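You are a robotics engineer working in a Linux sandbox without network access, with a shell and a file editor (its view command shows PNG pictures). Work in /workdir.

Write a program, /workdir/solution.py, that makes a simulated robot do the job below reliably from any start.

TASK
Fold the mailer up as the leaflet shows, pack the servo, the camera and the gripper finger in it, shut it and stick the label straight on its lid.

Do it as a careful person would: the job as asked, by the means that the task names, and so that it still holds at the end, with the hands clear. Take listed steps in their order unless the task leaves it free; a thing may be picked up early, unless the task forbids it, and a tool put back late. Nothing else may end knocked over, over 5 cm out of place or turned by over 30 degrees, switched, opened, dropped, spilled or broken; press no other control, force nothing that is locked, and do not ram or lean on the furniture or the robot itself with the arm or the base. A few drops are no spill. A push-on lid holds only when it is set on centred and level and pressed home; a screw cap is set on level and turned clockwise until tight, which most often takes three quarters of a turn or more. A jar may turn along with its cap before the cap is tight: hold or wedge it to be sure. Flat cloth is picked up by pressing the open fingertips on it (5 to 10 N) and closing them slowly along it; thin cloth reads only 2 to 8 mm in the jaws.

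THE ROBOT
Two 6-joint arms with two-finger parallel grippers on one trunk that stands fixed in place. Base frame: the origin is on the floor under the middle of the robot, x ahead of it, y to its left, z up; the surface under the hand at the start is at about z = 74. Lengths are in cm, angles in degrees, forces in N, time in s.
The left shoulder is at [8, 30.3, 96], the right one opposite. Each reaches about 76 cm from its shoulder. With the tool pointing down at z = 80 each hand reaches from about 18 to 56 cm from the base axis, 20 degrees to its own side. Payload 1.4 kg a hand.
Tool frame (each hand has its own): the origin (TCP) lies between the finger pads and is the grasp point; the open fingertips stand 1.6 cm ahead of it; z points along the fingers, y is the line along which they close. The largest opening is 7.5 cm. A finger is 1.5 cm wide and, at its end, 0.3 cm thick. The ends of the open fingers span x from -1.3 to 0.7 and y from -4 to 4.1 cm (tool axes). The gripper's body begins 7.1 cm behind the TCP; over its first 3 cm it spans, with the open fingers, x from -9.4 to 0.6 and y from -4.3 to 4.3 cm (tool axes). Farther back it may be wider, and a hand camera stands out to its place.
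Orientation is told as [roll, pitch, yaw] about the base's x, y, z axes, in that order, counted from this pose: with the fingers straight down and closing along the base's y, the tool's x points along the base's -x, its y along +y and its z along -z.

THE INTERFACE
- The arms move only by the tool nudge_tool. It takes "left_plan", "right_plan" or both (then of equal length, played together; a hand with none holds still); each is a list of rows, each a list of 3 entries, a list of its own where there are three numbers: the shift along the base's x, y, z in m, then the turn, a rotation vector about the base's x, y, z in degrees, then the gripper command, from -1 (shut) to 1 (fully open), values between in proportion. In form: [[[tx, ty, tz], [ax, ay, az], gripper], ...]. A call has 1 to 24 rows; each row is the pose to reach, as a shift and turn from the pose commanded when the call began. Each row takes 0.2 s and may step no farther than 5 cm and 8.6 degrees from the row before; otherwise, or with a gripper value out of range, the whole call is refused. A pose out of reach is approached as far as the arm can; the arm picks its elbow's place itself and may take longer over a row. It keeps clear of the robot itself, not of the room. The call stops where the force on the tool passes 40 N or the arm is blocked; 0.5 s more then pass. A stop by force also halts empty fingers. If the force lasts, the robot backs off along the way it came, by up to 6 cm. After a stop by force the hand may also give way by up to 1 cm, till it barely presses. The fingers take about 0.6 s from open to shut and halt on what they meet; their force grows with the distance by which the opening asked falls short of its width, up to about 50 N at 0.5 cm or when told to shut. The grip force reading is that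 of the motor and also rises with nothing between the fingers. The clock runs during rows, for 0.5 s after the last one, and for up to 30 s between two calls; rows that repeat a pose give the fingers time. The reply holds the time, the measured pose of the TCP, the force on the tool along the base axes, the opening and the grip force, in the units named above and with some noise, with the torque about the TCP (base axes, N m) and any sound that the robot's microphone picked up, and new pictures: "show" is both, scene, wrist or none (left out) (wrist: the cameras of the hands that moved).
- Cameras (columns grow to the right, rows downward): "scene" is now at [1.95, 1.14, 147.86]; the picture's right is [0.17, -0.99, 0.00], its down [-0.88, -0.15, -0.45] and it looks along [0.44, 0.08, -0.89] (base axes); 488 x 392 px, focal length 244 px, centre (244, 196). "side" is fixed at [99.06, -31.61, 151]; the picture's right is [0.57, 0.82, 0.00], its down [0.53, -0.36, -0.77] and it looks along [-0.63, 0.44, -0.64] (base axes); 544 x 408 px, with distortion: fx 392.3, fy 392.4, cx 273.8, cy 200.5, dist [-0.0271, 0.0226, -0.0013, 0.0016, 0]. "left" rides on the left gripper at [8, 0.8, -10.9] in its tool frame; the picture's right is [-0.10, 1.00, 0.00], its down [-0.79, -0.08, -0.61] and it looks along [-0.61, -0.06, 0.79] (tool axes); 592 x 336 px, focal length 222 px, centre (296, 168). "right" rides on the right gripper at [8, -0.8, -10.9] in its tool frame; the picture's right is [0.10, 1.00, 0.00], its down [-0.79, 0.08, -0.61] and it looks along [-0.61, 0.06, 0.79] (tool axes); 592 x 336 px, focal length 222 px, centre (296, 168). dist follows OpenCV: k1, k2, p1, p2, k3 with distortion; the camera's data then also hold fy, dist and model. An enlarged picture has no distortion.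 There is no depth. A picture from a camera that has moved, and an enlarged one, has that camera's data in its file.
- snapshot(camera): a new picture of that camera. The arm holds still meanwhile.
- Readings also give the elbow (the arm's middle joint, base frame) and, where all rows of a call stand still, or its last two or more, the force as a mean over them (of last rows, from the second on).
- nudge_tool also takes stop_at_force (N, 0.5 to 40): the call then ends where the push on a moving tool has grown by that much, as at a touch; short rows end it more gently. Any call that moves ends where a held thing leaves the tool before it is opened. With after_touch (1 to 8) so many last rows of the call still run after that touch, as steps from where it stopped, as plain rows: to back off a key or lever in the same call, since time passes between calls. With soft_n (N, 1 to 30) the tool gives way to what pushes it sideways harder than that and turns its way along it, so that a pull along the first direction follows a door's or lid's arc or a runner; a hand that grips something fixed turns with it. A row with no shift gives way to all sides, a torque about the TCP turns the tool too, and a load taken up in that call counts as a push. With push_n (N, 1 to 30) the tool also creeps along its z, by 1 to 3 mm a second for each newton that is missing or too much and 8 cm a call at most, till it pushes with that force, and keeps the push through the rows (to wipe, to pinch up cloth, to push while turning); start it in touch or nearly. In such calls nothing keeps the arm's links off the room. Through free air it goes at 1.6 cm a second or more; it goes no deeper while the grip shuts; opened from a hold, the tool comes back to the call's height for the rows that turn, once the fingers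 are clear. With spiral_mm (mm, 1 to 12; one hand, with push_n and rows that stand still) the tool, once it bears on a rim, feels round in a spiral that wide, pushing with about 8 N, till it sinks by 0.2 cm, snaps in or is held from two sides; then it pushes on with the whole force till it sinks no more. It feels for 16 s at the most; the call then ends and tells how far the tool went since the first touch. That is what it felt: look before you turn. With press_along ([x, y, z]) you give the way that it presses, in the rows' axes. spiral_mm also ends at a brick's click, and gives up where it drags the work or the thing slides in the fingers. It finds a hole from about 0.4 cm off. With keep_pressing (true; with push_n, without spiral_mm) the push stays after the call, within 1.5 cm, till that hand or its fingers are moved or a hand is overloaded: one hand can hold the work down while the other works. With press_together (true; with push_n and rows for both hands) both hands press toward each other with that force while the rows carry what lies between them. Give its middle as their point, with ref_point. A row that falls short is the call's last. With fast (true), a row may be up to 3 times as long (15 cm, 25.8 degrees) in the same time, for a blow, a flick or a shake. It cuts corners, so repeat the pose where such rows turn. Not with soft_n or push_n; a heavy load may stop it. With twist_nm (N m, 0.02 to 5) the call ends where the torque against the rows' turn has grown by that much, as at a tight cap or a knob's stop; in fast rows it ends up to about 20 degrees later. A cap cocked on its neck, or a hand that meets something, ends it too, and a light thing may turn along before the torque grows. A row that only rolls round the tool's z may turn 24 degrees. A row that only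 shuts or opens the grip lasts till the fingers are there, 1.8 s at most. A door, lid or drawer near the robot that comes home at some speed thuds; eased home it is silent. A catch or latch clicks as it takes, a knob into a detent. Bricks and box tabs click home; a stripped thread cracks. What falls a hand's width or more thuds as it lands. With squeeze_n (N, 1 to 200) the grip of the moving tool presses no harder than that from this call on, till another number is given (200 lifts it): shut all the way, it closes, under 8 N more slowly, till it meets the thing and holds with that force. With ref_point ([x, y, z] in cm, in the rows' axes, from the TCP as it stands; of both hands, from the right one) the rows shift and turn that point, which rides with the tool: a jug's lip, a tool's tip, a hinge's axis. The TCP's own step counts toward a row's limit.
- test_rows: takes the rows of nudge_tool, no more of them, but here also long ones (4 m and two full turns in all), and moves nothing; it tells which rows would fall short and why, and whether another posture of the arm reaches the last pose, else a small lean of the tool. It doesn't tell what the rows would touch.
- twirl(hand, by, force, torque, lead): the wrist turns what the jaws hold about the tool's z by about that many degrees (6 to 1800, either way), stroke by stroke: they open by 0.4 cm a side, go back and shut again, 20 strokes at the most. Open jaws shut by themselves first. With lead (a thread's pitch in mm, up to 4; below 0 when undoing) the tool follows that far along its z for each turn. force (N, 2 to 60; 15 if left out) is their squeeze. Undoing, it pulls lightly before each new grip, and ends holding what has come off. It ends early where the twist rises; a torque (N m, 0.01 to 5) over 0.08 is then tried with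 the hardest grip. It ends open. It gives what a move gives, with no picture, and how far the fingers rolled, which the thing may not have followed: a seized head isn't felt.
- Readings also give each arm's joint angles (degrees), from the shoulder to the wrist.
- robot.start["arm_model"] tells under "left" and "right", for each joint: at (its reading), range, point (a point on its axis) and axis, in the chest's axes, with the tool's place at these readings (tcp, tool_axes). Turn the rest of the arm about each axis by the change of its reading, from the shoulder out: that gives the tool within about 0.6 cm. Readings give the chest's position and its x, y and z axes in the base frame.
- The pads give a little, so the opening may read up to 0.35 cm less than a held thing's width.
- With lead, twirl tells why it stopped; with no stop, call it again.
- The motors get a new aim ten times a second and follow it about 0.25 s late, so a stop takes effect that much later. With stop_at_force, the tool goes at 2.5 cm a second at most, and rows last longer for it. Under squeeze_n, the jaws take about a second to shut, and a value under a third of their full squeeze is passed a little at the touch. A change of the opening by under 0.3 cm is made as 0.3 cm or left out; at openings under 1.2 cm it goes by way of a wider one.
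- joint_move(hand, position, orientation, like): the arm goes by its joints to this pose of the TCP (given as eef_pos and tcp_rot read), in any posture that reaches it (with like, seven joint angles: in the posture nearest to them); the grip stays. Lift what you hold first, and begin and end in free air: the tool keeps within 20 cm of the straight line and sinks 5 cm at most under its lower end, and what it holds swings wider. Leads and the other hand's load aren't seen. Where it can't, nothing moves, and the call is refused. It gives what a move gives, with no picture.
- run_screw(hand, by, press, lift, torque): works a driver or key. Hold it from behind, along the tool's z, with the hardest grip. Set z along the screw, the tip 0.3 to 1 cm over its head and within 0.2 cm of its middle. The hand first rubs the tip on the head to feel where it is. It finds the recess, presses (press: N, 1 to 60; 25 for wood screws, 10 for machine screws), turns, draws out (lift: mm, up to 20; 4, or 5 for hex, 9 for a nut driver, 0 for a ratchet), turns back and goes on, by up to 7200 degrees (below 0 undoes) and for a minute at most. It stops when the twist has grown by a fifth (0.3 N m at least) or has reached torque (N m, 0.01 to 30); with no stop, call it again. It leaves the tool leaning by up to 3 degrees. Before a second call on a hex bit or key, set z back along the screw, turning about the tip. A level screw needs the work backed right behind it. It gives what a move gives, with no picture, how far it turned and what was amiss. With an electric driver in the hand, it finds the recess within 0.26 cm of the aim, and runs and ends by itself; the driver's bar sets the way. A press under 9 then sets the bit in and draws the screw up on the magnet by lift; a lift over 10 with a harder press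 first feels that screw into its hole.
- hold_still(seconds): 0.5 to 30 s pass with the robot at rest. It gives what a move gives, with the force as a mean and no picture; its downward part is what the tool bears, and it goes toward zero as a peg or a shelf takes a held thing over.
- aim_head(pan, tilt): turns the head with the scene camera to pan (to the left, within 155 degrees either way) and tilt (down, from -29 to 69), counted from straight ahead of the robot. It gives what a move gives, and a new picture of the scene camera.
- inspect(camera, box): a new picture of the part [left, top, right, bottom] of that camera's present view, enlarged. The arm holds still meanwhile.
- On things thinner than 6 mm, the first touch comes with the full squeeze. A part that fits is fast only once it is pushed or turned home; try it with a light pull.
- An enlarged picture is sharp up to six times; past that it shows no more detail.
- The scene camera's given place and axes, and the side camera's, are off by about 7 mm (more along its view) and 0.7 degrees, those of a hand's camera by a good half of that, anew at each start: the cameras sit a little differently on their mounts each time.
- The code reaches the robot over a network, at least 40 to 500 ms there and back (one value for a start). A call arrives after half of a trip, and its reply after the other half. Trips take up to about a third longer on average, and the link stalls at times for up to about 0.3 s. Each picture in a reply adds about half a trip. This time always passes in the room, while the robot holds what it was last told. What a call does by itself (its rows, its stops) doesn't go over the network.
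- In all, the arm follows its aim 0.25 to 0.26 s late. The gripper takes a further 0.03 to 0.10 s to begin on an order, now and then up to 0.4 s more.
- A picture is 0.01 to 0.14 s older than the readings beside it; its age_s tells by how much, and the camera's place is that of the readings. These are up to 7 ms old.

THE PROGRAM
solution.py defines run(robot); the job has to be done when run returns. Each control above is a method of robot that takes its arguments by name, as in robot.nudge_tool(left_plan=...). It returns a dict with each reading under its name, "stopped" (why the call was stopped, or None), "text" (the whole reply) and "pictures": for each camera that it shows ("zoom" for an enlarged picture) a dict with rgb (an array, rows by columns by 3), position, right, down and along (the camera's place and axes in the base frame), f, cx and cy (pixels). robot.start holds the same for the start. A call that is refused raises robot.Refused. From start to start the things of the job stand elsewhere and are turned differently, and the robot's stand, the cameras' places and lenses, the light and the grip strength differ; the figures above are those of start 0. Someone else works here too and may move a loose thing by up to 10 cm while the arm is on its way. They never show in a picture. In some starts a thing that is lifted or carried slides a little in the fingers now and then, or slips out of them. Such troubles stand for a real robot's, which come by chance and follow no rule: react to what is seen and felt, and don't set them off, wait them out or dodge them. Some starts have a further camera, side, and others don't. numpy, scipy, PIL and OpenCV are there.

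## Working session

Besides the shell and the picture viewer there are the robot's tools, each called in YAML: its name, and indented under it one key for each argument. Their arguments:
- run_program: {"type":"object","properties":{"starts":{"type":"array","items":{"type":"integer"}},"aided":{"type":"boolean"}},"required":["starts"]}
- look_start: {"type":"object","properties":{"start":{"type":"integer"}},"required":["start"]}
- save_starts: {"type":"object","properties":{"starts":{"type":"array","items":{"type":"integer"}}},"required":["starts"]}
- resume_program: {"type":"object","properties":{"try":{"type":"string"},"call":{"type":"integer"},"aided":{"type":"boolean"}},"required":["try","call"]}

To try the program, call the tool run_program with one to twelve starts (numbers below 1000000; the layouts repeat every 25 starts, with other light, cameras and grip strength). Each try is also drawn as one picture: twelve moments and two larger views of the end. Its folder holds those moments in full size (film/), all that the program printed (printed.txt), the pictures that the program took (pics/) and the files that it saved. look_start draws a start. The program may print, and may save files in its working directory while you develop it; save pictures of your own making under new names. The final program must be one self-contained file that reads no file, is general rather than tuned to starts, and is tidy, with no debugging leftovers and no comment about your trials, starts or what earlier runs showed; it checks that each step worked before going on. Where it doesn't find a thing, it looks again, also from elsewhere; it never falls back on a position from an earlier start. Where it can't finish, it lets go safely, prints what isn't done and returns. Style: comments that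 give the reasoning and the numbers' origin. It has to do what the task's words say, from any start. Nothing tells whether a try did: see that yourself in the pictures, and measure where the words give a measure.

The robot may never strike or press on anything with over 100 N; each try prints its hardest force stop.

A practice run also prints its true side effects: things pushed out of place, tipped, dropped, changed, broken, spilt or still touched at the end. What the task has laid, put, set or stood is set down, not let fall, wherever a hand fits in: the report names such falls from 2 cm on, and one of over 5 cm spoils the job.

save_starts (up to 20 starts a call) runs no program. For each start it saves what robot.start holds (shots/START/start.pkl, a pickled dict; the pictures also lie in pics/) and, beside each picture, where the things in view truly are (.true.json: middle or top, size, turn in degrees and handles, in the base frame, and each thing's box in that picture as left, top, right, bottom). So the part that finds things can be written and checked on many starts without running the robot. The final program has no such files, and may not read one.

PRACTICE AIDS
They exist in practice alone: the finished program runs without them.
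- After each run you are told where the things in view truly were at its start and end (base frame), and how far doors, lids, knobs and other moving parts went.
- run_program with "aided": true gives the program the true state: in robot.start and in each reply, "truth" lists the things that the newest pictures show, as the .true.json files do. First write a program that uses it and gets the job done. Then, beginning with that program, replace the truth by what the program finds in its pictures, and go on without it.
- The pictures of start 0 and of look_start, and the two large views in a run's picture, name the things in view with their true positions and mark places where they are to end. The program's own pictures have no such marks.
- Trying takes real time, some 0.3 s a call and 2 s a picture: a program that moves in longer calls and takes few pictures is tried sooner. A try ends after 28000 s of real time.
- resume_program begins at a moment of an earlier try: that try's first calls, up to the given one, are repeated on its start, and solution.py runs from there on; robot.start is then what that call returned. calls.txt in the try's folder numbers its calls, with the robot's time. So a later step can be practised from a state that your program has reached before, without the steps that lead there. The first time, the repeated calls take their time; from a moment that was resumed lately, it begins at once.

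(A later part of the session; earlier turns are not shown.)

```bash
cd /workdir; cat src/p5*.py
```

```text
# ---------------------------------------------------------------- folding

# A crease springs back to a little over half of the angle that it was bent by, and takes
# 2 to 4 N at a panel's edge. The pushes below are these forces along the panel's arc.
PALM = vec(0.6, 0, -7.1)    # where the gripper's body meets the root of the fingers
GENTLY = dict(step=0.5, swing=4, ramp=1.5)
FRONT_LEAN = 6              # outward, of the front wall once it has sprung back


def each(part, value):
    return {f'{h} {part}': value for h in HANDS}


def prying(crease, radius, along, across, room=1.8):
    """Four moves that lift a flat panel to 42 degrees, as waypoints for side_of_finger.

    No finger gets under flat card. So one corner of its tip presses on the card's edge, with the force `along`.
    The finger then rocks onto its other corner, whereby friction lifts the edge by 0.4 cm, and twists
    that corner under it. From there on it is a wedge, against a crease that takes the force `across`;
    the steeper the panel, the less it bears along its length before the wedge slides.
    """
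    def raised_by(angle):
        bend = across * min(1, angle / 15)
        press = min(along, across * cos(angle - 5) / max(0.01, sin(angle - 5)))
        push = press * cos(angle) + bend * sin(angle), bend * cos(angle) - press * sin(angle)
        return crease + (radius - 0.1) * cos(angle), (radius + 0.2) * sin(angle), push, 22, 12

    edge = crease + radius
    return ([(edge + room, 1.2, (0, 0), -2, -10), (edge + room, 0, (0, -3), -2, -10),
             (edge + 0.3, 0, (2, -3), -2, -10), (edge, 0, (along, -3), -2, -10)],
            [(edge, 0, (along, -3), 22, -10), (edge, 0, (along, -3), 22, -10), (edge - 0.1, 0, (along, -3), 22, 12)],
            [raised_by(angle) for angle in range(0, 22, 3)], [raised_by(angle) for angle in range(24, 43, 3)])


class Folder(Dragger):
    """Folds the blank into an open box."""

    hold = {}    # the hand that holds the half-folded box, with its aim

    def pinch(self, hand, goal, least=0.1):
        """Shuts the fingers and checks that there is card between them; card reads 0.2."""
        self.go(**{hand: goal}, hold=2)
        self.check_grip(hand, least)

    def check_grip(self, hand, least=0.1):
        if self.arms.gap(hand) < least:
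            raise Failed(f'the {hand} hand has no card between its fingers')

    def check_bent(self, least, *names):
        for name in names:
            if self.folds[name] < least:
                raise Failed(f'the {name} stands at only {self.folds[name]:.0f} degrees')

    def check_follows(self, *hands, most=2.2):
        for hand in hands:
            if norm(self.arms.miss(hand)) > most:
                raise Failed(f'the {hand} hand is held up')

    def bears(self, hand):
        """Whether the hand meets half the push that it is to give; if not, it has slipped off."""
        push = self.arms.aim[hand].push
        return -self.arms.force(hand) @ push > 0.5 * push @ push

    def against(self, hand, path, holder, share=0.8, **how):
        """The other hand holds the mailer, and leans against a share of the push, or its soft arm would give way."""
        leaning = [holder.but(push=holder.push - share * a.push * [1, 1, 0]) for a in path]
        self.go(**{hand: path, OTHER[hand]: leaning}, **how)

    def stretch(self, hand, u, v, easy):
        """By how much a hand must lean at a point farther than `easy` from its shoulder: a stretched arm follows badly."""
        return np.clip(2.2 * (norm(self.from_shoulder(hand, apply(self.M, [SIDE[hand] * u, v, 0]))) - easy), 0, 20)

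    def holder(self, hand, u, v, z=CARD, push=0, out=30):
        """Shut fingertips on the flat card, at u to this hand's side."""
        return self.at([SIDE[hand] * u, v, z], lean(hand, out, self.stretch(hand, u, v, 42 + out / 6)), 0, [0, 0, -push])

    def side_of_finger(self, hand, v, u, z, push=(0, 0), near=None, twist=0, gap=3, out=16):
        """The outer finger's pad at u to this hand's side, pushing (inward, upward).

        The lean outward keeps the other finger off the card. With a twist, the pad's nearer corner leads.
        """
        s = SIDE[hand]
        near = self.stretch(hand, 14, v, 42) if near is None else near
        R = turn(Z, -s * twist) @ lean(hand, out, near)
        return self.at([s * u, v, z + 0.6 * abs(sin(near))], R, gap, [-s * push[0], 0, push[1]],
                       vec(0, s * np.sign(R[0, 1]) * gap / 2, 1.6))

    def bend_inner_walls(self):
        """Squeezes the blank between its two ends, so that friction lifts them, and bends them to 40 degrees.

        The hard squeeze also keeps the crease beside theirs straight. While both ends are held,
        at 21 degrees, the blank is set on its place.
        """
        def edge(h, *waypoint):
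            return self.side_of_finger(h, 0, *waypoint, gap=2, out=8)

        def arc(angle):
            across = min(3.5, angle / 8)
            push = 11 * cos(angle) + across * sin(angle), -11 * sin(angle) + across * cos(angle)
            return 17 + 6.6 * cos(angle), 6.8 * sin(angle), push

        def lift(move):
            move([(25.4, 1.2)])
            move([(25.4, 0, (0, -2.5))], step=0.4)
            move([(23.9, 0, (2, -2.5)), (23.6, 0, (11, -2))], step=0.5, ramp=1.5)
            move(map(arc, range(3, 22, 3)), step=0.5)
            if move is squeeze:
                self.M = self.work
                move([arc(21)], step=1, swing=2)
            move(map(arc, (24, 27, 30, 34, 38, 42, 46, 50)), step=0.5)
            move([(22.3, 4.6, (2, 0)), (25.4, 4)], step=1)

        def alone(waypoints, **how):
            self.against(hand, [edge(hand, *w) for w in waypoints], self.holder(other, 4, 0, push=press), **how)

        squeeze = partial(self.both, edge)
        loose = each('inner', (0, 60))
        self.approach(lambda: {h: [edge(h, 25.4, 12), edge(h, 25.4, 3)] for h in HANDS}, loose, step=4.5)
        if max(self.folds[name] for name in loose) < 8:
            lift(squeeze)
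            self.folds.update(each('inner', 22))
            self.look(loose)
        # Squeezed in a row, one wall bends more than the other: so each is finished while the blank is held.
        for hand, other in OTHER.items():
            name = f'{hand} inner'
            press = 20 if self.folds[name] < 9 else 9
            self.go(**{hand: [edge(hand, 25.4, 10), edge(hand, 25.4, 10), edge(hand, 25.4, 1.5)],
                       other: [edge(other, 22, 11), self.holder(other, 4, 0, 9), self.holder(other, 4, 0, 1.5)]}, step=4.5)
            self.go(**{other: [self.holder(other, 4, 0, push=2), self.holder(other, 4, 0, push=press)]}, step=0.6, ramp=3)
            if self.folds[name] < 9:
                lift(alone)
            alone([(25.4, 0.4), (23.6, 0.5, (1.5, 0)), (22.6, 2.4, (2.5, 0.5)), (20.6, 3.8, (3, 0.5)),
                   (18.6, 4.4, (3, 0)), (17.4, 4.5, (3, 0))], step=1, hold=1)
            alone([(20.5, 4.4, (1.5, 0)), (23, 4), (25, 5)], step=1.5)
            self.folds[name] = 40
            self.go(**{hand: edge(hand, 25, 10), other: [self.holder(other, 4, 0), self.holder(other, 4, 0, 10)]}, ramp=5)
        self.look(loose)
        self.check_bent(26, *loose)

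    def front_edge(self, reach, z, push=(0, 0), out=0, twist=0, gap=3):
        """Like side_of_finger, for the right hand's nearer finger before the front wall, beside its notch."""
        R = turn(Z, twist) @ turn(V, out) @ lean('right', 0, 7 + 3 * gap, 90)
        return self.at([2.4, -reach, z + 0.6 * abs(sin(out))], R, gap, [0, *push], vec(0, -np.sign(R[1, 1]) * gap / 2, 1.6))

    def lift_front_wall(self):
        """The left hand presses the floor down while the right one pries the front wall up."""
        def holder(z=CARD, push=0):
            return self.holder('left', 2.5, 3, z, push, out=35)

        def against(waypoints, **how):
            self.against('right', [self.front_edge(*w) for w in waypoints], holder(push=17), 0.6, **how)

        for along in (7.5, 9, 8, None):
            self.approach(lambda: dict(left=holder(10), right=self.front_edge(13.5, 12)), {'front': (0, 90)})
            if self.folds['front'] > 7:
                return
            if along:
                self.go(left=holder(1.5), right=[self.front_edge(14.2, z) for z in (8, 1.2)])
                self.go(left=[holder(push=2), holder(push=17)], step=0.5, ramp=3)
                for waypoints in prying(6.15, 6.65, along, 4, 1.3):
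                    against(waypoints, **GENTLY)
                against([(11.6, 4.4, (2, 0), 22, 12), (14.2, 3.8, (0, 0), 10)], step=1, ramp=3)
                self.go(left=holder(), ramp=5)
        raise Failed('the front wall does not lift')

    def raise_front_wall(self):
        """The left hand presses the floor down; the right one gets under the front wall and bends it far over."""
        def holder(z=CARD, push=0):
            return self.holder('left', 2.5 + 0.25 * far, 3, z, push)

        def behind(angle, push):
            normal = vec(0, sin(angle), cos(angle))
            point = vec(np.interp(angle, [60, 110], [2.2, 4.5]), -6.15 - 5.6 * cos(angle), 0.14 + 5.6 * sin(angle))
            R = lean('right', np.interp(angle, [60, 110], [0, 25]), np.interp(angle, [60, 150], [7, 3]), 90)
            return self.at(point - 0.45 * normal, R, 0, push * normal)

        def against(path, **how):
            self.against('right', path, holder(push=16), 0.7, **how)

        edge = partial(self.front_edge, gap=0)
        loose, far = {'front': (0, 90)}, max(0, self.M[0, 3] - 40)
        if self.folds['front'] < 50:
            self.go(left=holder(1.5), right=[edge(14, 8), edge(14, 1.5)])
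            self.go(left=[holder(push=2), holder(push=16)], right=edge(13.7, 0, (0, -1)), step=0.5, ramp=3)
            against([edge(13, 0, (3, -1)), edge(12.7, 0.9, (5, 0.5)), edge(11.7, 2.5, (4.5, 1.5)),
                     edge(10.4, 3.8, (4, 1.5))], step=0.7)
            # It has to rest nearly upright, or its ears stand too high for the side walls to roll over them.
            # From 130 degrees on the ears bear on the flat card, and it takes more force.
            against([behind(a, f) for a, f in ((65, 3.3), (90, 3.7), (115, 4.2), (135, 6), (150, 11), (170, 13))],
                    step=1.2, hold=2)
            against([behind(a, f) for a, f in ((155, 4), (135, 2.5), (110, 1), (90, 0), (72, 0))], step=2)
            self.folds.update(each('front ear', -33), front=90 - FRONT_LEAN)
        self.go(right=self.at([9, -10, 12], lean('right', 20, 5, 90), 0), left=[holder(), holder(10)], ramp=5)
        self.look(loose)
        self.check_bent(50, 'front')
        self.folds['front'] = 90 - FRONT_LEAN

    def clamp(self, hand, gap, push=(0, 0, 0)):
        """Astride the front wall."""
        point = vec(SIDE[hand] * 6, -6.15 - 5.3 * sin(FRONT_LEAN), 0.14 + 5.3 * cos(FRONT_LEAN))
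        return self.at(point, lean(hand, 22, FRONT_LEAN, 90), gap, push, TCP)

    def take_front_wall(self, hand, meanwhile=dict):
        """Grips the front wall, and by it moves the mailer to where the hands reach all of it."""
        self.approach(lambda: {hand: self.clamp(hand, 4.5).but(back=7), **meanwhile()})
        self.go(**{hand: self.clamp(hand, 4.5)})
        self.pinch(hand, self.clamp(hand, 0))
        self.M = self.fold_place
        self.go(**{hand: self.clamp(hand, 0)}, **meanwhile(), step=1.2, swing=2, hold=1)
        self.go(**{hand: self.clamp(hand, 0, -13 * Z)}, ramp=3, trim=0.6)

    def leave_front_wall(self, hand):
        self.go(**{hand: self.clamp(hand, 0)}, ramp=4)
        self.go(**{hand: self.clamp(hand, 2.5)}, hold=1)
        self.go(**{hand: self.clamp(hand, 2.5).but(back=7)})

    def centre_blank(self, loose=None):
        """Looks at the half-folded mailer, and brings it back if it has been moved."""
        self.look(loose)
        if max(np.divide(apart(self.M, self.fold_place), (2.5, 6))) > 1:
            self.park()
            hand = 'left' if self.M[1, 3] > 0 else 'right'
            self.take_front_wall(hand)
            self.leave_front_wall(hand)
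            self.look(loose)

    def fold_front_ear(self, hand):
        """The other hand holds the front wall while this one swings its ear round against it."""
        other, s = OTHER[hand], SIDE[hand]

        def behind(angle, push=0, off=0.9):
            wall = self.M @ about(vec(0, -6.15, 0.14), U, FRONT_LEAN)
            along, normal = vec(s * cos(angle), sin(angle), 0), vec(-s * sin(angle), cos(angle), 0)
            R = lean(hand, np.interp(angle, [0, 90, 170], [32, 30, 20]), np.interp(angle, [0, 90, 160], [0, -5, -10]),
                     np.interp(angle, [60, 140], [90, 0]))
            return aim(wall, vec(s * 9.49, -6.15, 3.6) + 4 * along - off * normal, R, 0, push * normal)

        def before(back):
            """Clear of the ear, which raising the wall has bent outward by up to 45 degrees."""
            return behind(0, off=6.3).but(-s * self.M[:3, 0], back)

        def against(path, **how):
            self.against(hand, path, self.clamp(other, 0, -13 * Z), **how)

        self.take_front_wall(other, lambda: {hand: before(10)})
        self.look()
        against([before(7), before(0)])
        against([behind(a, np.interp(a, [0, 12, 170], [1, 2, 2.5])) for a in range(0, 169, 12)], step=1.5, hold=2)
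        self.check_follows(hand)
        against([behind(a, f) for a, f in ((165, 2), (150, 1.5), (135, 1), (120, 0.6), (105, 0), (90, 0))], step=2)
        self.folds[f'{hand} front ear'] = 92
        self.go(**{hand: [behind(90, off=1.4), behind(90, off=1.4).but(back=9)], other: self.clamp(other, 0)}, ramp=4)
        self.leave_front_wall(other)

    def fold_back_ear(self, hand):
        """Lifts a back ear by friction, then gets under it and lays it over on the back wall."""
        other, name = OTHER[hand], f'{hand} back ear'

        def holder(z=CARD, push=0):
            return self.holder(other, 2.5, 5, z, push, out=18)

        def shut(u, z, push=(0, 0), out=13):
            return edge(u, z, push, gap=0, out=out)

        def behind(angle, push):
            return shut(9.49 + 4.3 * cos(angle) + 0.5 * sin(angle), 0.14 + 4.3 * sin(angle) - 0.5 * cos(angle),
                        (push * sin(angle), push * cos(angle)), np.interp(angle, [45, 110], [13, 20]))

        def against(path, **how):
            self.against(hand, path, holder(push=press), **how)

        edge = partial(self.side_of_finger, hand, 9)
        loose, press = {name: (0, 110)}, 15
        self.centre_blank()
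        self.both(lambda h: self.at([SIDE[h] * 16, -2, 14], lean(h, 12, 0, 20), 2), [()], step=4.5, swing=8)
        self.approach(lambda: {hand: edge(17.5, 11), other: self.holder(other, 9, 5, 12, out=18)}, loose)
        if self.folds[name] < 70:
            self.go(**{hand: [edge(16.8, 8), edge(16.8, 1.2)], other: [holder(10), holder(1.5)]})
            self.go(**{other: [holder(push=2), holder(push=press)]}, step=0.5, ramp=3)
            for along in (6, 8, 7) if self.folds[name] < 12 else ():
                *first, last = ([edge(*w) for w in waypoints] for waypoints in prying(9.49, 5.55, along, 2))
                for path in first:
                    against(path, **GENTLY)
                lifted = self.bears(hand)
                against(last, **GENTLY)
                against([edge(14.3, 4, (1, 0), 22, 12), edge(17, 3.3)], step=1, ramp=3)
                if lifted:
                    break
            press = 9
            against([shut(16.7, 3), shut(16.5, 0.2)], step=1.5, ramp=3)
            against([shut(15, 0.3, (1.5, 0)), shut(14.4, 1.3, (2, 0.3)), shut(13.3, 2.4, (1.8, 0.5)),
                     shut(11.8, 3.6, (1.8, 0.4))], step=0.7)
            against([behind(a, 2 + (a - 90) / 160) for a in (90, 110, 130, 150, 162, 172)], step=1, hold=2)
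            against([behind(a, f) for a, f in ((160, 2), (140, 1.3), (120, 0.7), (100, 0), (80, 0))], step=2)
            self.folds[name] = 90
            self.go(**{hand: [shut(13, 11), shut(20, 12)],
                       other: [holder(), holder(10), self.holder(other, 12, 3, 12, out=18)]}, ramp=5)
            self.look(loose)
        self.check_bent(70, name)

    def back_ear(self, hand, wall, attitude, gap, push=0):
        """Astride a back ear, with the back wall at the angle `wall`; at attitude 90 along the wall's normal."""
        frame = self.M @ about(vec(0, 6.15, 0.14), U, wall)
        return aim(frame, [SIDE[hand] * 9.45, 10.3, 3.95], lean(hand, 0, attitude - 90), gap, tip=TCP).but(push=-push * Z)

    def raise_back_wall(self):
        """Raises the back wall by its ears, the right hand halfway and the left one fully; the left holds on."""
        def take(hand, wall, attitude):
            self.go(**{hand: self.back_ear(hand, wall, attitude, 3.5)})
            self.pinch(hand, self.back_ear(hand, wall, attitude, 0))

        def hover(hand, wall, attitude):
            return self.back_ear(hand, wall, attitude + 8, 3.5).but(back=5)

        def aside(hand):
            return self.at([SIDE[hand] * 19, -3, 14], lean(hand, 15, 15), 3.5)

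        self.both(aside, [()], step=4)
        self.centre_blank({'back': (0, 70)})
        self.both(aside, [()], step=4)
        helped = self.folds['back'] < 25
        if helped:
            # Leaning by more than 41 degrees, the right hand's camera would meet the front wall.
            start, attitude = self.folds['back'], 89 + min(12, self.stretch('right', 9.45, 9.5, 45))
            half = 41 + 90 - attitude
            self.approach(lambda: dict(right=hover('right', start, attitude)))
            take('right', start, attitude)
            self.go(right=[self.back_ear('right', a, attitude, 0, 4) for a in np.linspace(start, half, 6)[1:]], step=1.5)
            self.folds['back'] = half
            self.look({'back': (12, 60)})
        half = self.folds['back']
        self.go(left=hover('left', half, 49))
        take('left', half, 49)
        if helped:
            self.go(right=Aim(self.arms.true('right'), 3), left=self.back_ear('left', half, 49, 0, 4), hold=1)
            self.go(right=[self.back_ear('right', half, 70, 3.5).but(back=6), aside('right')])
        self.go(left=[self.back_ear('left', a, 49, 0, 5) for a in np.linspace(half, 92, 6)[1:]], step=1.5)
        hold = self.back_ear('left', 92, 49, 0, 12)
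        # Only an upright back wall keeps the side wall from leaning in and turning the ears with it.
        for _ in range(4):
            self.go(left=hold, ramp=3)
            self.check_grip('left')
            self.folds['back'] = 90
            self.look({'back': (66, 108)})
            if abs(self.folds['back'] - 89) < 2.5:
                break
            back = self.M @ about(vec(0, 6.15, 0.14), U, 90 - self.folds['back']) @ inv(self.M)
            hold = Aim(back @ hold.T, 0, hold.push, TCP)
        self.hold = dict(left=hold)

    def raise_side_wall(self, hand):
        """Pulls an outer wall up by its inner wall; let go, it rests at about 40 degrees."""
        s = SIDE[hand]

        def inner(wall, slope, gap, push=0, beyond=0):
            radius = 3.9 + beyond
            R = lean(hand, 90 - slope)
            R = turn(R[:, 1] * np.sign(R[0, 1]), 30) @ R
            point = s * (9.83 + 7.4 * cos(wall) + radius * cos(slope)), -1.5, 0.15 + 7.4 * sin(wall) + radius * sin(slope)
            return self.at(point, R, gap, [-s * push * sin(wall), 0, push * cos(wall)])

        # The lower finger comes down 2 cm beyond the inner wall's edge, and then goes under it.
        outward = s * self.M[:3, 0]
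        self.approach(lambda: {hand: inner(0, 65, 5, beyond=7).but(2.5 * outward)}, {f'{hand} wall': (0, 50)})
        if self.folds[f'{hand} wall'] < 22:
            self.go(**{hand: [inner(0, 60, 5).but(3 * outward), inner(0, 58, 5, beyond=-0.8)]}, step=2)
            self.pinch(hand, inner(0, 62, 0, beyond=-0.5))
            self.go(**{hand: [inner(w, a, 0, 2.5, -0.5) for w, a in ((20, 70), (45, 82), (62, 92), (76, 100))]},
                    step=1.5)
            self.go(**{hand: inner(79, 106, 0, 3.5, -0.5)}, hold=2, trim=1)
            self.check_grip(hand)
            self.go(**{hand: inner(48, 85, 0)}, step=1.5)
            self.go(**{hand: inner(48, 85, 3)})
            self.folds.update({f'{hand} wall': 38, f'{hand} inner': 39})
        self.go(**{hand: inner(48, 85, 3, beyond=5)})

    def roll_inner_wall(self, hand):
        """One finger pushes the outer wall up while the other rolls the inner wall over the ears."""
        s = SIDE[hand]

        def tips(inside, outside, push=(0, 0), v=2.8, near=45):
            span, middle = np.subtract(outside, inside), np.add(outside, inside) / 2
            R = lean(hand, -heading(span))
            R = turn(R[:, 1] * np.sign(R[0, 1]), near) @ R
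            return self.at([s * middle[0], v, middle[1]], R, min(7.5, norm(span)), [-s * push[0], 0, push[1]])

        def rolled(angle, outside, push):
            return tips((9.5 + 4.3 * cos(angle) + 0.2 * sin(angle), 6.9 + 4.3 * sin(angle) - 0.2 * cos(angle)),
                        outside, push)

        self.go(**{hand: [tips((19.5, 16), (22, 15.5), v=1, near=35), tips((19.5, 8), (22, 7.3))]})
        self.go(**{hand: [tips((15.8, 7.8), (20.5, 5), (0.5, 0)), tips((12.7, 8.4), (17.6, 4.6), (1, 0.5)),
                          tips((10.8, 9.3), (15.9, 5.7), (1.5, 0.7))]}, step=1.5)
        self.folds.update({f'{hand} wall': 80, f'{hand} inner': 60})
        self.go(**{hand: tips((9, 9.4), (14.2, 5.7), (2, -0.5))}, step=1.5)
        self.go(**{hand: tips((6.8, 9.2), (11.6, 5.4), (2.5, -1))}, step=1.5)
        for waypoint in ((160, (10.4, 4.6), (3, -2)), (180, (10, 4.2), (3, -3)), (200, (10, 3.8), (3, -3)),
                         (220, (10, 3.3), (3, -3)), (240, (10, 3), (2.5, -4)), (255, (10, 2.8), (2, -4))):
            self.go(**{hand: rolled(*waypoint)}, step=1, hold=1)
            self.check_follows(hand)
        self.folds.update({f'{hand} wall': 90, f'{hand} rim': 90, f'{hand} inner': 90})

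    def seat_inner_wall(self, hand):
        """The palm presses the wall's top down, with the fingers shut on it, till the tabs click home."""
        s = SIDE[hand]

        def palm(z, gap, push, near=54):
            return self.at([s * 9.5, -3.2, z], lean(hand, 0, near), gap, [-s, 0, -push], PALM)

        def move(waypoints, squeeze, **how):
            with suppress(Stopped):
                self.go(**{hand: [palm(*w) for w in waypoints]}, ramp=3, options=dict(squeeze_n=squeeze), **how)

        self.arms.heard = ''
        self.go(**{hand: palm(7.3, 1.7, 10, 52)}, step=0.5, hold=1)
        # The squeeze levers the ears down, but its friction holds the card up; so squeeze and press take turns.
        # At the click the wall's top is still some degrees high, so one more round follows.
        for _ in range(10):
            clicked = 'click' in self.arms.heard
            move([(7.3, 0, 21, near) for near in (54, 49, 59, 54)], 13, swing=3)
            if self.arms.gap(hand) > 1.4 or clicked:
                move([(7.2, 1.25, 22), (7.2, 1.25, 29)], 13, hold=3)
            else:
                # The tabs stand on the floor: unloaded, they slide over their slots, and a light squeeze keeps them there.
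                move([(7.3, 0, 8)], 16, hold=2)
                move([(7.2, 0, 29)], 5, hold=3)
            if clicked:
                break
        self.go(**{hand: palm(7.5, 2.5, 0)}, ramp=5, options=dict(squeeze_n=200))
        if 'click' not in self.arms.heard:
            raise Failed(f'the {hand} wall\'s tabs did not click home')
        self.folds.update({'front': 90, f'{hand} front ear': 90, f'{hand} back ear': 90})

    def fold_side(self, hand):
        """Folds a side wall, with new attempts if need be, while the other hand keeps its hold."""
        for _ in range(3):
            try:
                self.go(**self.hold, ramp=4)
                self.check_grip(OTHER[hand])
                self.raise_side_wall(hand)
                self.roll_inner_wall(hand)
                return self.seat_inner_wall(hand)
            except Failed as trouble:
                print(f'Trouble with the {hand} wall: {trouble}.')
                # The wall springs open, and would wedge between fingers that are not wide apart.
                now = Aim(self.arms.true(hand), 7.5)
                self.go(**{hand: now}, **self.hold, hold=3, ramp=6, options=dict(squeeze_n=200))
                self.go(**{hand: [now.but(up * Z + SIDE[hand] * out * self.M[:3, 0]) for out, up in ((1, 4), (3, 8), (7, 11))]})
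                self.look({f'{hand} wall': (0, 90), f'{hand} inner': (30, 120)})
        raise Failed(f'the {hand} wall is not locked')

    def side_wall(self, hand, gap, push=0, z=4.5, v=-1):
        return self.at([SIDE[hand] * 9.5, v, z], lean(hand, 0, 25), gap, [0, 0, -push], TCP)

    def change_holder(self):
        """The right hand takes over holding the box, by the wall that it has just locked."""
        self.go(right=self.side_wall('right', 2.5))
        self.pinch('right', self.side_wall('right', 0), 0.6)
        self.go(right=self.side_wall('right', 0, 10), left=self.hold['left'].but(push=(0, 0, 0)), ramp=4)
        self.hold = dict(right=self.arms.aim['right'])
        self.go(left=self.arms.aim['left'].but(gap=2.5), hold=1)
        self.go(left=[self.arms.aim['left'].but(shift=6.5 * Z), self.at([-20, -3, 14], lean('left', 15, 25), 3.5)])

    def hold_right_wall(self):
        if not self.arms.aim['right'].push.any():
            self.approach(lambda: dict(right=self.side_wall('right', 3.5, z=11, v=-4)))
            self.go(right=self.side_wall('right', 3.5))
            self.pinch('right', self.side_wall('right', 0), 0.6)
            self.hold = dict(right=self.side_wall('right', 0, 10))

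    def box_place(self):
        """The lid is shut best a little farther from the robot than the walls are folded."""
        return flat(44, np.clip(self.M[1, 3], -1, 2), -90)

    def slide_box(self):
        """Both hands, astride the side walls, slide the box to its place."""
        self.go(left=self.side_wall('left', 2.5), right=self.side_wall('right', 0), ramp=4)
        self.pinch('left', self.side_wall('left', 0), 0.6)
        self.check_grip('right', 0.6)
        self.M = self.box_place()
        self.both(self.side_wall, [(0,)], step=1.2, swing=2)
        self.both(self.side_wall, [(0,)], trim=0.8, hold=1)
        self.both(self.side_wall, [(3,)], hold=1)
        self.both(self.side_wall, [(3, 0, 12, -4.5)])

    def centre_box(self):
        """Looks at the open box, and slides it back if it has been moved."""
        self.park()
        self.look()
        if max(np.divide(apart(self.M, self.box_place()), (3, 6))) > 1:
            self.approach(lambda: {h: self.side_wall(h, 3.5, z=12, v=-4.5) for h in HANDS}, step=4.5, swing=8)
            self.both(self.side_wall, [(3.5,)])
            self.slide_box()
            self.park()
            self.look()
```

```bash
cd /workdir; cat src/p6.py
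```

```text
# ---------------------------------------------------------------- packing, shutting, labelling

TRIES = 3           # for each step
LID_TOP = 6.9       # of the shut lid
# The right arm's postures, as joint angles, with its fingers level and with them pointing down.
WRIST_LEVEL, WRIST_DOWN = (10, 10, 140, -50, 12, 105), (20, 27, 99, 30, 70, -61)
LABEL_U = 2.5       # where the leaflet shows the label on the lid, its long side from front to back


def on_lid(lid, back=0, lift=0):
    """A point `back` from the lid's front crease and `lift` over it, with the lid that far down from upright."""
    return vec(0, 6.15, 6.95) + (11.94 - back) * vec(0, -sin(lid), cos(lid)) + lift * vec(0, cos(lid), sin(lid))


def on_flap(lid, bend, radius):
    return on_lid(lid) + radius * vec(0, -sin(lid + bend), cos(lid + bend))


class Job(Folder):
    """Packs the box, shuts it and labels it."""

    label_in_hand = False

    def in_box(self, frame):
        return np.all(np.abs(apply(inv(self.M), frame[:3, 3])[:2]) < (9, 6))

    def pack(self, name):
        u = BERTHS[name][0]
        for _ in range(5):
            self.centre_box()
            self.find_spare(name, self.spares[name][:2, 3])
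            if self.in_box(self.spares[name]):
                return
            way = self.packing_grip(name, self.spares[name])
            if way is None:
                self.set_aside(name, footprint(self.M, [box(-20, 20, -14, 14)]))
            elif self.take(name, way):
                break
        else:
            raise Failed(f'the {name} could not be taken')
        _, near, v = way

        def berth(side=u):
            return self.M @ flat(side, v, 0, CARD)

        # High up, the hand keeps away from the lid as far as the spare's front end allows.
        held = inv(grip_frame(name, np.eye(4), way[0]))
        front_end = v + min(apply(held, raised(outline, 0))[:, 1].min() for outline in SPARES[name]['outline'])
        offset = max(-2.5, -5 - front_end)
        # Low over the table for as long as can be; then over the side wall and in.
        # The way there leads round the lid's wing, from which even the hand's camera is clear at u = -31.
        now = self.arms.aim['left']
        side, back, _ = apply(inv(self.M), now.T[:3, 3])
        around = [now.but(min(0, -31 - side) * self.M[:3, 0])] if back > -4 else []
        self.carry(around + [over(berth(u), near, 0, 3.5, -2) for u in (-26, -17)], swing=8)
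        self.look()
        self.carry([over(berth(-16), near, 0, OVER_WALL, -2.5), over(berth(0.8 * u), near, 0, OVER_WALL, offset)])
        if self.look():
            self.carry(over(berth(0.8 * u), near, 0, OVER_WALL, offset))
        self.carry(over(berth(), near, 0, 3, 0.25 * offset), step=2.5)
        self.check_follows('left', most=1.2)
        gap = self.set_down(berth(), near)
        self.spares[name] = berth() @ held
        self.go(left=[over(berth(0.8 * u), near, gap, 9, -2.5), over(berth(-15), near, gap, 12, -4)])

    def check_packed(self):
        """All three must lie inside; one that is seen elsewhere on the table is packed again."""
        self.centre_box()
        view = self.zoom(self.M[:3, 3] + 2 * Z, 15)
        for name in SPARES:
            score, frame = spot_spare(view, name, self.M[:2, 3] - 11, self.M[:2, 3] + 11)
            if score < LIKELY or not self.in_box(frame):
                self.pack(name)

    def wing(self, hand, bend, gap, back=0, push=0, lid=0, out=42):
        s = SIDE[hand]
        frame = self.M @ about(vec(0, 6.15, 6.95), U, lid)
        point = s * (8.72 + 4.4 * cos(bend)), 6.15 - 4.4 * sin(bend), 15.1
        return aim(frame, point, turn(Z, -s * bend) @ lean(hand, out, 0, 90), gap, tip=TCP).but(back=back, push=-push * Z)

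    def bend_wings(self):
        """Both hands turn the wings in, and by them lower the lid till they enter the box."""
        self.go(**{h: self.at([SIDE[h] * 21, 2, 22], lean(h, 35, 0, 70), 3.5) for h in HANDS}, step=4.5, swing=8)
        self.approach(lambda: {h: self.wing(h, 0, 3.5, 7) for h in HANDS})
        self.both(self.wing, [(0, 3.5)])
        self.both(self.wing, [(0, 0)], hold=2)
        for hand in HANDS:
            self.check_grip(hand)
        self.both(self.wing, [(bend, 0, 0, 1) for bend in (20, 35, 55, 70, 82, 94)], step=1.5)
        self.folds.update(each('wing', 90))
        self.both(self.wing, [(94, 0, 0, 2.5, lid) for lid in (5, 10, 15, 20, 25, 30, 34, 38)], step=1.5)
        self.folds['lid'] = 38
        self.check_follows(*HANDS)

    def backstop(self, push=0, off=0, z=4.8, u=1):
        """The left hand behind the back wall, which keeps the box from sliding away."""
        return self.at([u, 6.75 + off, z], lean('left', 54, -14, 90), 0, [0, -push, 0])

    def get_behind(self):
        if apart(self.arms.aim['left'].T, self.backstop().T)[0] > 2:
            self.go(left=[self.at([-16, 8, 12], lean('left', 38, -3, 80), 0), self.backstop(0, 2.2, 8, -3), self.backstop(0, 1.5)])
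        self.go(left=self.backstop(0, 0.1), step=1)

    def bend_flap(self):
        """The right hand takes the tuck flap from the side and bends it down; the left lets go of its wing."""
        def flap(lid, bend, gap, back=0, push=(0, 0)):
            along = vec(0, -sin(lid + bend), cos(lid + bend))
            dip = np.interp(lid + bend, [38, 65, 100], [4.5, 3, 1.5])
            R = turn(Z, -1.5 * back) @ tool(vec(-cos(dip), 0, -sin(dip)), along)
            return self.at(on_flap(lid, bend, 3.6) + (8.3 + back) * U, R, gap, [0, push[0], -push[1]], TCP)

        def let_go(hand):
            self.go(**{hand: self.wing(hand, 90, 1.5, lid=38)}, hold=1)
            self.go(**{hand: self.wing(hand, 90, 1.5, 3.3, lid=38, out=34)})

        self.go(right=self.wing('right', 91, 0, lid=38), left=self.wing('left', 93, 0, push=5, lid=38))
        let_go('right')
        self.go(right=self.at([16, -7, 15], lean('right', 25, 50, 20), 3))
        self.go(right=self.arms.by_joints('right', flap(38, 0, 3, 6), WRIST_LEVEL))
        self.go(right=flap(38, 0, 3))
        self.pinch('right', flap(38, 0, 0))
        self.go(right=flap(38, 0, 0, push=(0, 1)), left=self.wing('left', 91, 0, lid=38))
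        let_go('left')
        self.go(left=self.at([-16, -7, 14], lean('left', 25, 45, 25), 3))
        self.get_behind()
        for lid, bend, push in ((40, 22, 2), (42, 50, 2), (42, 75, 2), (42, 104, 2), (40, 75, 1), (38, 52, 0)):
            self.go(right=flap(lid, bend, 0, push=(push, push / 2)), left=self.backstop(0.8 * push),
                    step=1.5, hold=1, trim=0.6)
        self.check_grip('right')
        self.go(right=flap(37, 49, 2.5), left=self.backstop(0, 0.3), hold=2)
        self.go(right=flap(37, 49, 2.5, 8))
        self.folds.update(lid=35, flap=46)

    def look_at_lid(self):
        """The lid stands edge on to the scene camera, so the right hand looks from the side.

        Tells whether the flap's tip is behind the front wall.
        """
        self.go(right=self.arms.by_joints('right', self.at([21, -4, 19], lean('right', 14, 12, 90), 7.5), WRIST_DOWN))
        self.look()
        self.folds = likeliest_folds(self.snap('right'), self.M, self.folds, {'lid': (24, 90), 'flap': (12, 126)})
        tip = on_flap(self.folds['lid'], self.folds['flap'], 6.16)
        return tip[1] > -7 and tip[2] < 8

    def tuck_flap(self):
        """One finger on the flap and one on the lid steer the flap behind the front wall."""
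        def astride(lid, bend, radius=4.3, lift=0, push=(0, 0), more=0):
            lower = on_flap(lid, bend, radius) + (0.14 + more) * vec(0, cos(lid + bend), sin(lid + bend))
            span = on_lid(lid, 2.6, 0.14 + lift + more) - lower
            gap, near = min(7.5, norm(span)), max(12, heading(span[1:]))
            return self.at(lower + vec(1, gap / 2 * cos(near), gap / 2 * sin(near)), lean('right', 12, near, 90),
                           gap, [0, push[0], -push[1]])

        for _ in range(3):
            if self.look_at_lid():
                return
            lid, bend = self.folds['lid'], self.folds['flap']
            if lid > 58:
                raise Failed('the flap lies outside the front wall')
            self.get_behind()
            self.go(right=astride(lid, bend, lift=2).but(back=5))
            self.go(right=astride(lid, bend, lift=2).but(back=1), trim=0.6)
            for low, flap, *more in ((38, 50, 4.3, 2, (0, 0.5)), (41, 65, 4.3, 1.5, (0.5, 1.5)),
                                     (44, 80, 4.3, 0.8, (1.5, 2.5)), (46, 95, 4.3, 0.3, (2.5, 2.5)),
                                     (48, 108, 4.3, 0, (3, 2.5)), (51, 118, 4.3, 0, (2.5, 2.5)), (58, 118, 4.2, 0, (2, 3)),
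                                     (64, 116, 3.9, 0, (2, 3)), (70, 112, 3.3, 0, (2, 3))):
                self.go(right=astride(max(low, lid), flap, *more), left=self.backstop(0.6 * more[2][0]),
                        step=0.7, hold=1, trim=0.6)
            self.go(right=astride(70, 112, 3.3, more=0.8), left=self.backstop(0, 0.5), hold=2)
            self.go(right=astride(70, 112, 3.3, more=1.5).but(back=5, shift=6 * Z))
            self.folds.update(lid=64, flap=108)
        raise Failed('the flap does not go behind the front wall')

    def press_lid(self):
        def finger(lid, push, lift=0):
            return self.at(on_lid(lid, 2, 0) + vec(1, 0, 0.2 + lift), lean('right', 20, 10, 90), 0, [0, 0, -push])

        lid = self.folds['lid']
        self.get_behind()
        self.go(right=[finger(lid, 0, 6), finger(lid, 0, 1)], left=self.backstop(0, 0.5))
        self.go(right=[finger(max(lid, low), push) for low, push in ((72, 2), (80, 4), (88, 6), (90, 15))], step=0.7, hold=2)
        self.folds.update(lid=90, flap=90)
        shut = self.arms.miss('right')[2] < 0.4
        self.go(right=[finger(90, 0), finger(90, 0, 6)], left=[self.backstop(0, 1), self.backstop(0, 1.5, 10, -5)], ramp=5)
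        self.go(left=self.at([-19, -4, 17], lean('left', 20, 20, 70), 2), step=4.5)
        if not (self.look_at_lid() and shut and self.folds['lid'] > 83):
            raise Failed('the lid is not shut')
        self.folds.update(lid=90, flap=90)

    def take_label(self):
        """The lower finger lifts the label's free end; then the fingers shut on it and peel it off."""
        def low(v, z, gap):
            return aim(self.label, vec(0, v, z) + gap / 2 * vec(0, cos(33), sin(33)), lean('right', 0, 33, 90), gap)

        if self.label_in_hand:
            return
        for _ in range(3):
            self.find_label()
            self.go(right=[low(-6, 11, 4), low(-6.5, 4, 4)], step=4.5, swing=8, hold=1)
            # The hand's own camera tells where the label lies to the fingers, also in height.
            seen, share = fit_label(self.snap('right'), self.label, 0.03)
            if share > 0.4:
                break
            self.go(right=low(-6, 11, 4))
            self.park('right')
        else:
            raise Failed('the hand\'s camera does not see the label')
        self.label = seen
        self.go(right=low(-5.4, -1.2, 4))
        self.go(right=low(-5.2, -1.2, 4), trim=0.8)
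        self.go(right=low(-3.6, -1.2, 4), step=0.5, trim=0.6)
        self.go(right=[low(-3.3, -0.5, 4), low(-2.85, 0, 4)], step=0.3, trim=0.6)
        self.go(right=[low(-2.8, -0.2, gap) for gap in (3.3, 2.6, 2, 1.4, 0.8, 0)], hold=2, trim=0.3)
        self.go(right=[low(v, z, 0) for v, z in ((-2.2, 1.5), (-1.3, 3), (-0.3, 4.5), (0.5, 6))], step=0.5)
        self.label_in_hand = True
        self.go(right=low(0.5, 10, 0), step=1.5)

    def stick_label(self):
        """Lays the label's far end on the lid, pins it there with the left hand, lets go and dabs it down."""
        def holding(v, z, gap=0):
            return aim(self.M @ pose([LABEL_U, 0, LID_TOP]) @ amend, vec(0, v, z) + gap / 2 * vec(0, cos(68), sin(68)),
                       lean('right', 0, 68, 90), gap)

        def dab(v, z, push=0, u=LABEL_U):
            return self.at([u, v, LID_TOP + z], lean('left', 30, -5, 90), 0, [0, 0, -push])

        amend = np.eye(4)
        self.go(right=self.at([18, -3, 18], lean('right', 0, 45, 90), 0))
        self.look()
        self.approach(lambda: dict(right=holding(-1.8, 6), left=dab(5, 7, u=-11)))
        for _ in range(3):
            self.go(right=holding(-1.8, 4.6), trim=0.8, hold=1)
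            # The label may lie askew in the fingers. It hangs by 29 degrees, its middle 2.4 from the fingertips.
            straight = self.M @ pose([LABEL_U, -1.8, LID_TOP + 4.6], turn(U, -29)) @ pose([0, 2.4, 0])
            seen, share = spot_held_label(self.zoom(straight[:3, 3], 10), straight)
            if share < 0.3:
                self.label_in_hand = False
                raise Failed('the label is not in the hand')
            u, _, yaw = place(inv(self.M) @ seen)
            if abs(u - LABEL_U) < 0.5 and abs(yaw) < 1.5:
                break
            amend = flat(0, 0, -yaw, 0) @ pose([LABEL_U - u, 0, 0]) @ amend
        for v, z in ((-1.75, 2.4), (-2.05, 1.3), (-2.15, 0.6)):
            self.go(right=holding(v, z), step=0.4, trim=0.6)
        self.go(left=[dab(5, 7, u=-5), dab(3, 3), dab(3, 0.5)], step=2)
        self.go(left=dab(3, 0, 4), step=0.3, hold=1)
        self.label_in_hand = False
        self.go(right=holding(-2.15, 0.6, 1), hold=2)
        self.go(right=holding(-5.5, 0.9, 1), step=0.5)
        self.go(right=self.at([12, -7, 13], lean('right', 0, 50, 90), 1), step=2)
        # Wiping would drag the box along.
        last = 3
        for v in (0.5, -1.5, -3.2):
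            self.go(left=[dab(last, 1), dab(v, 1), dab(v, 0, 6)], step=1, ramp=3, hold=1)
            last = v
        self.go(left=[dab(last, 0), dab(last, 5), dab(0, 9, u=-15)])
        self.park()
        frame, share = fit_label(self.zoom(apply(self.M, [0, 0, LID_TOP]), 13), self.M @ pose([LABEL_U, 0, LID_TOP]), 0.003)
        if share < 0.4:
            raise Failed('the label is not on the lid')

    def back_off(self):
        """Takes all force off, puts back a spare that is held, and draws both hands back along their fingers."""
        for hand in HANDS:
            self.arms.aim[hand] = Aim(self.arms.true(hand), self.arms.aim[hand].gap)
        with suppress(Failed):
            self.put_back()
        for hand in HANDS:
            now = self.arms.aim[hand]
            gap = 0 if hand == 'right' and self.label_in_hand else min(7.5, self.arms.gap(hand) + 1.2)
            with suppress(Failed):
                self.go(**{hand: now.but(gap=gap)}, hold=2, options=dict(squeeze_n=200))
        for hand in HANDS:
            now = self.arms.aim[hand]
            for way in (now.but(back=5), now.but(back=5, shift=6 * Z)) if now.T[2, 3] < TABLE + 20 else ():
                with suppress(Failed):
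                    self.go(**{hand: way})
        with suppress(Failed):
            self.park()

    def steps(self):
        """What is to be done, each with the moves that do it. A step that fails is begun anew."""
        return [('measuring the blank', [self.calibrate]), ('finding the things', [self.survey]),
                ('laying the blank straight', [self.lay_straight, self.calibrate_in_place, self.lay_straight]),
                ('bending the inner walls', [self.bend_inner_walls]),
                ('raising the front wall', [self.lift_front_wall, self.raise_front_wall]),
                *((f'folding the {h} front ear', [partial(self.fold_front_ear, h)]) for h in HANDS[::-1]),
                *((f'folding the {h} back ear', [partial(self.fold_back_ear, h)]) for h in HANDS),
                ('folding the right side', [self.raise_back_wall, partial(self.fold_side, 'right'), self.change_holder]),
                ('folding the left side', [self.hold_right_wall, partial(self.fold_side, 'left'), self.slide_box]),
                *((f'packing the {name}', [partial(self.pack, name)]) for name in SPARES),
                ('checking what is packed', [self.check_packed]),
                ('bending the wings', [self.bend_wings]), ('bending the flap', [self.bend_flap]),
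                ('shutting the lid', [self.tuck_flap, self.press_lid]), ('sticking the label on', [self.take_label, self.stick_label])]


def run(robot):
    job = Job(robot)
    steps = job.steps()
    for done, (what, moves) in enumerate(steps):
        for _ in range(TRIES):
            try:
                for move in moves:
                    move()
                break
            except (Failed, robot.Refused) as trouble:
                print(f'Trouble in {what}: {trouble}.')
                with suppress(robot.Refused):
                    job.back_off()
        else:
            print('Not done: ' + ', '.join(what for what, _ in steps[done:]) + '.')
            return
    print('The mailer is folded, packed, shut and labelled.')
```

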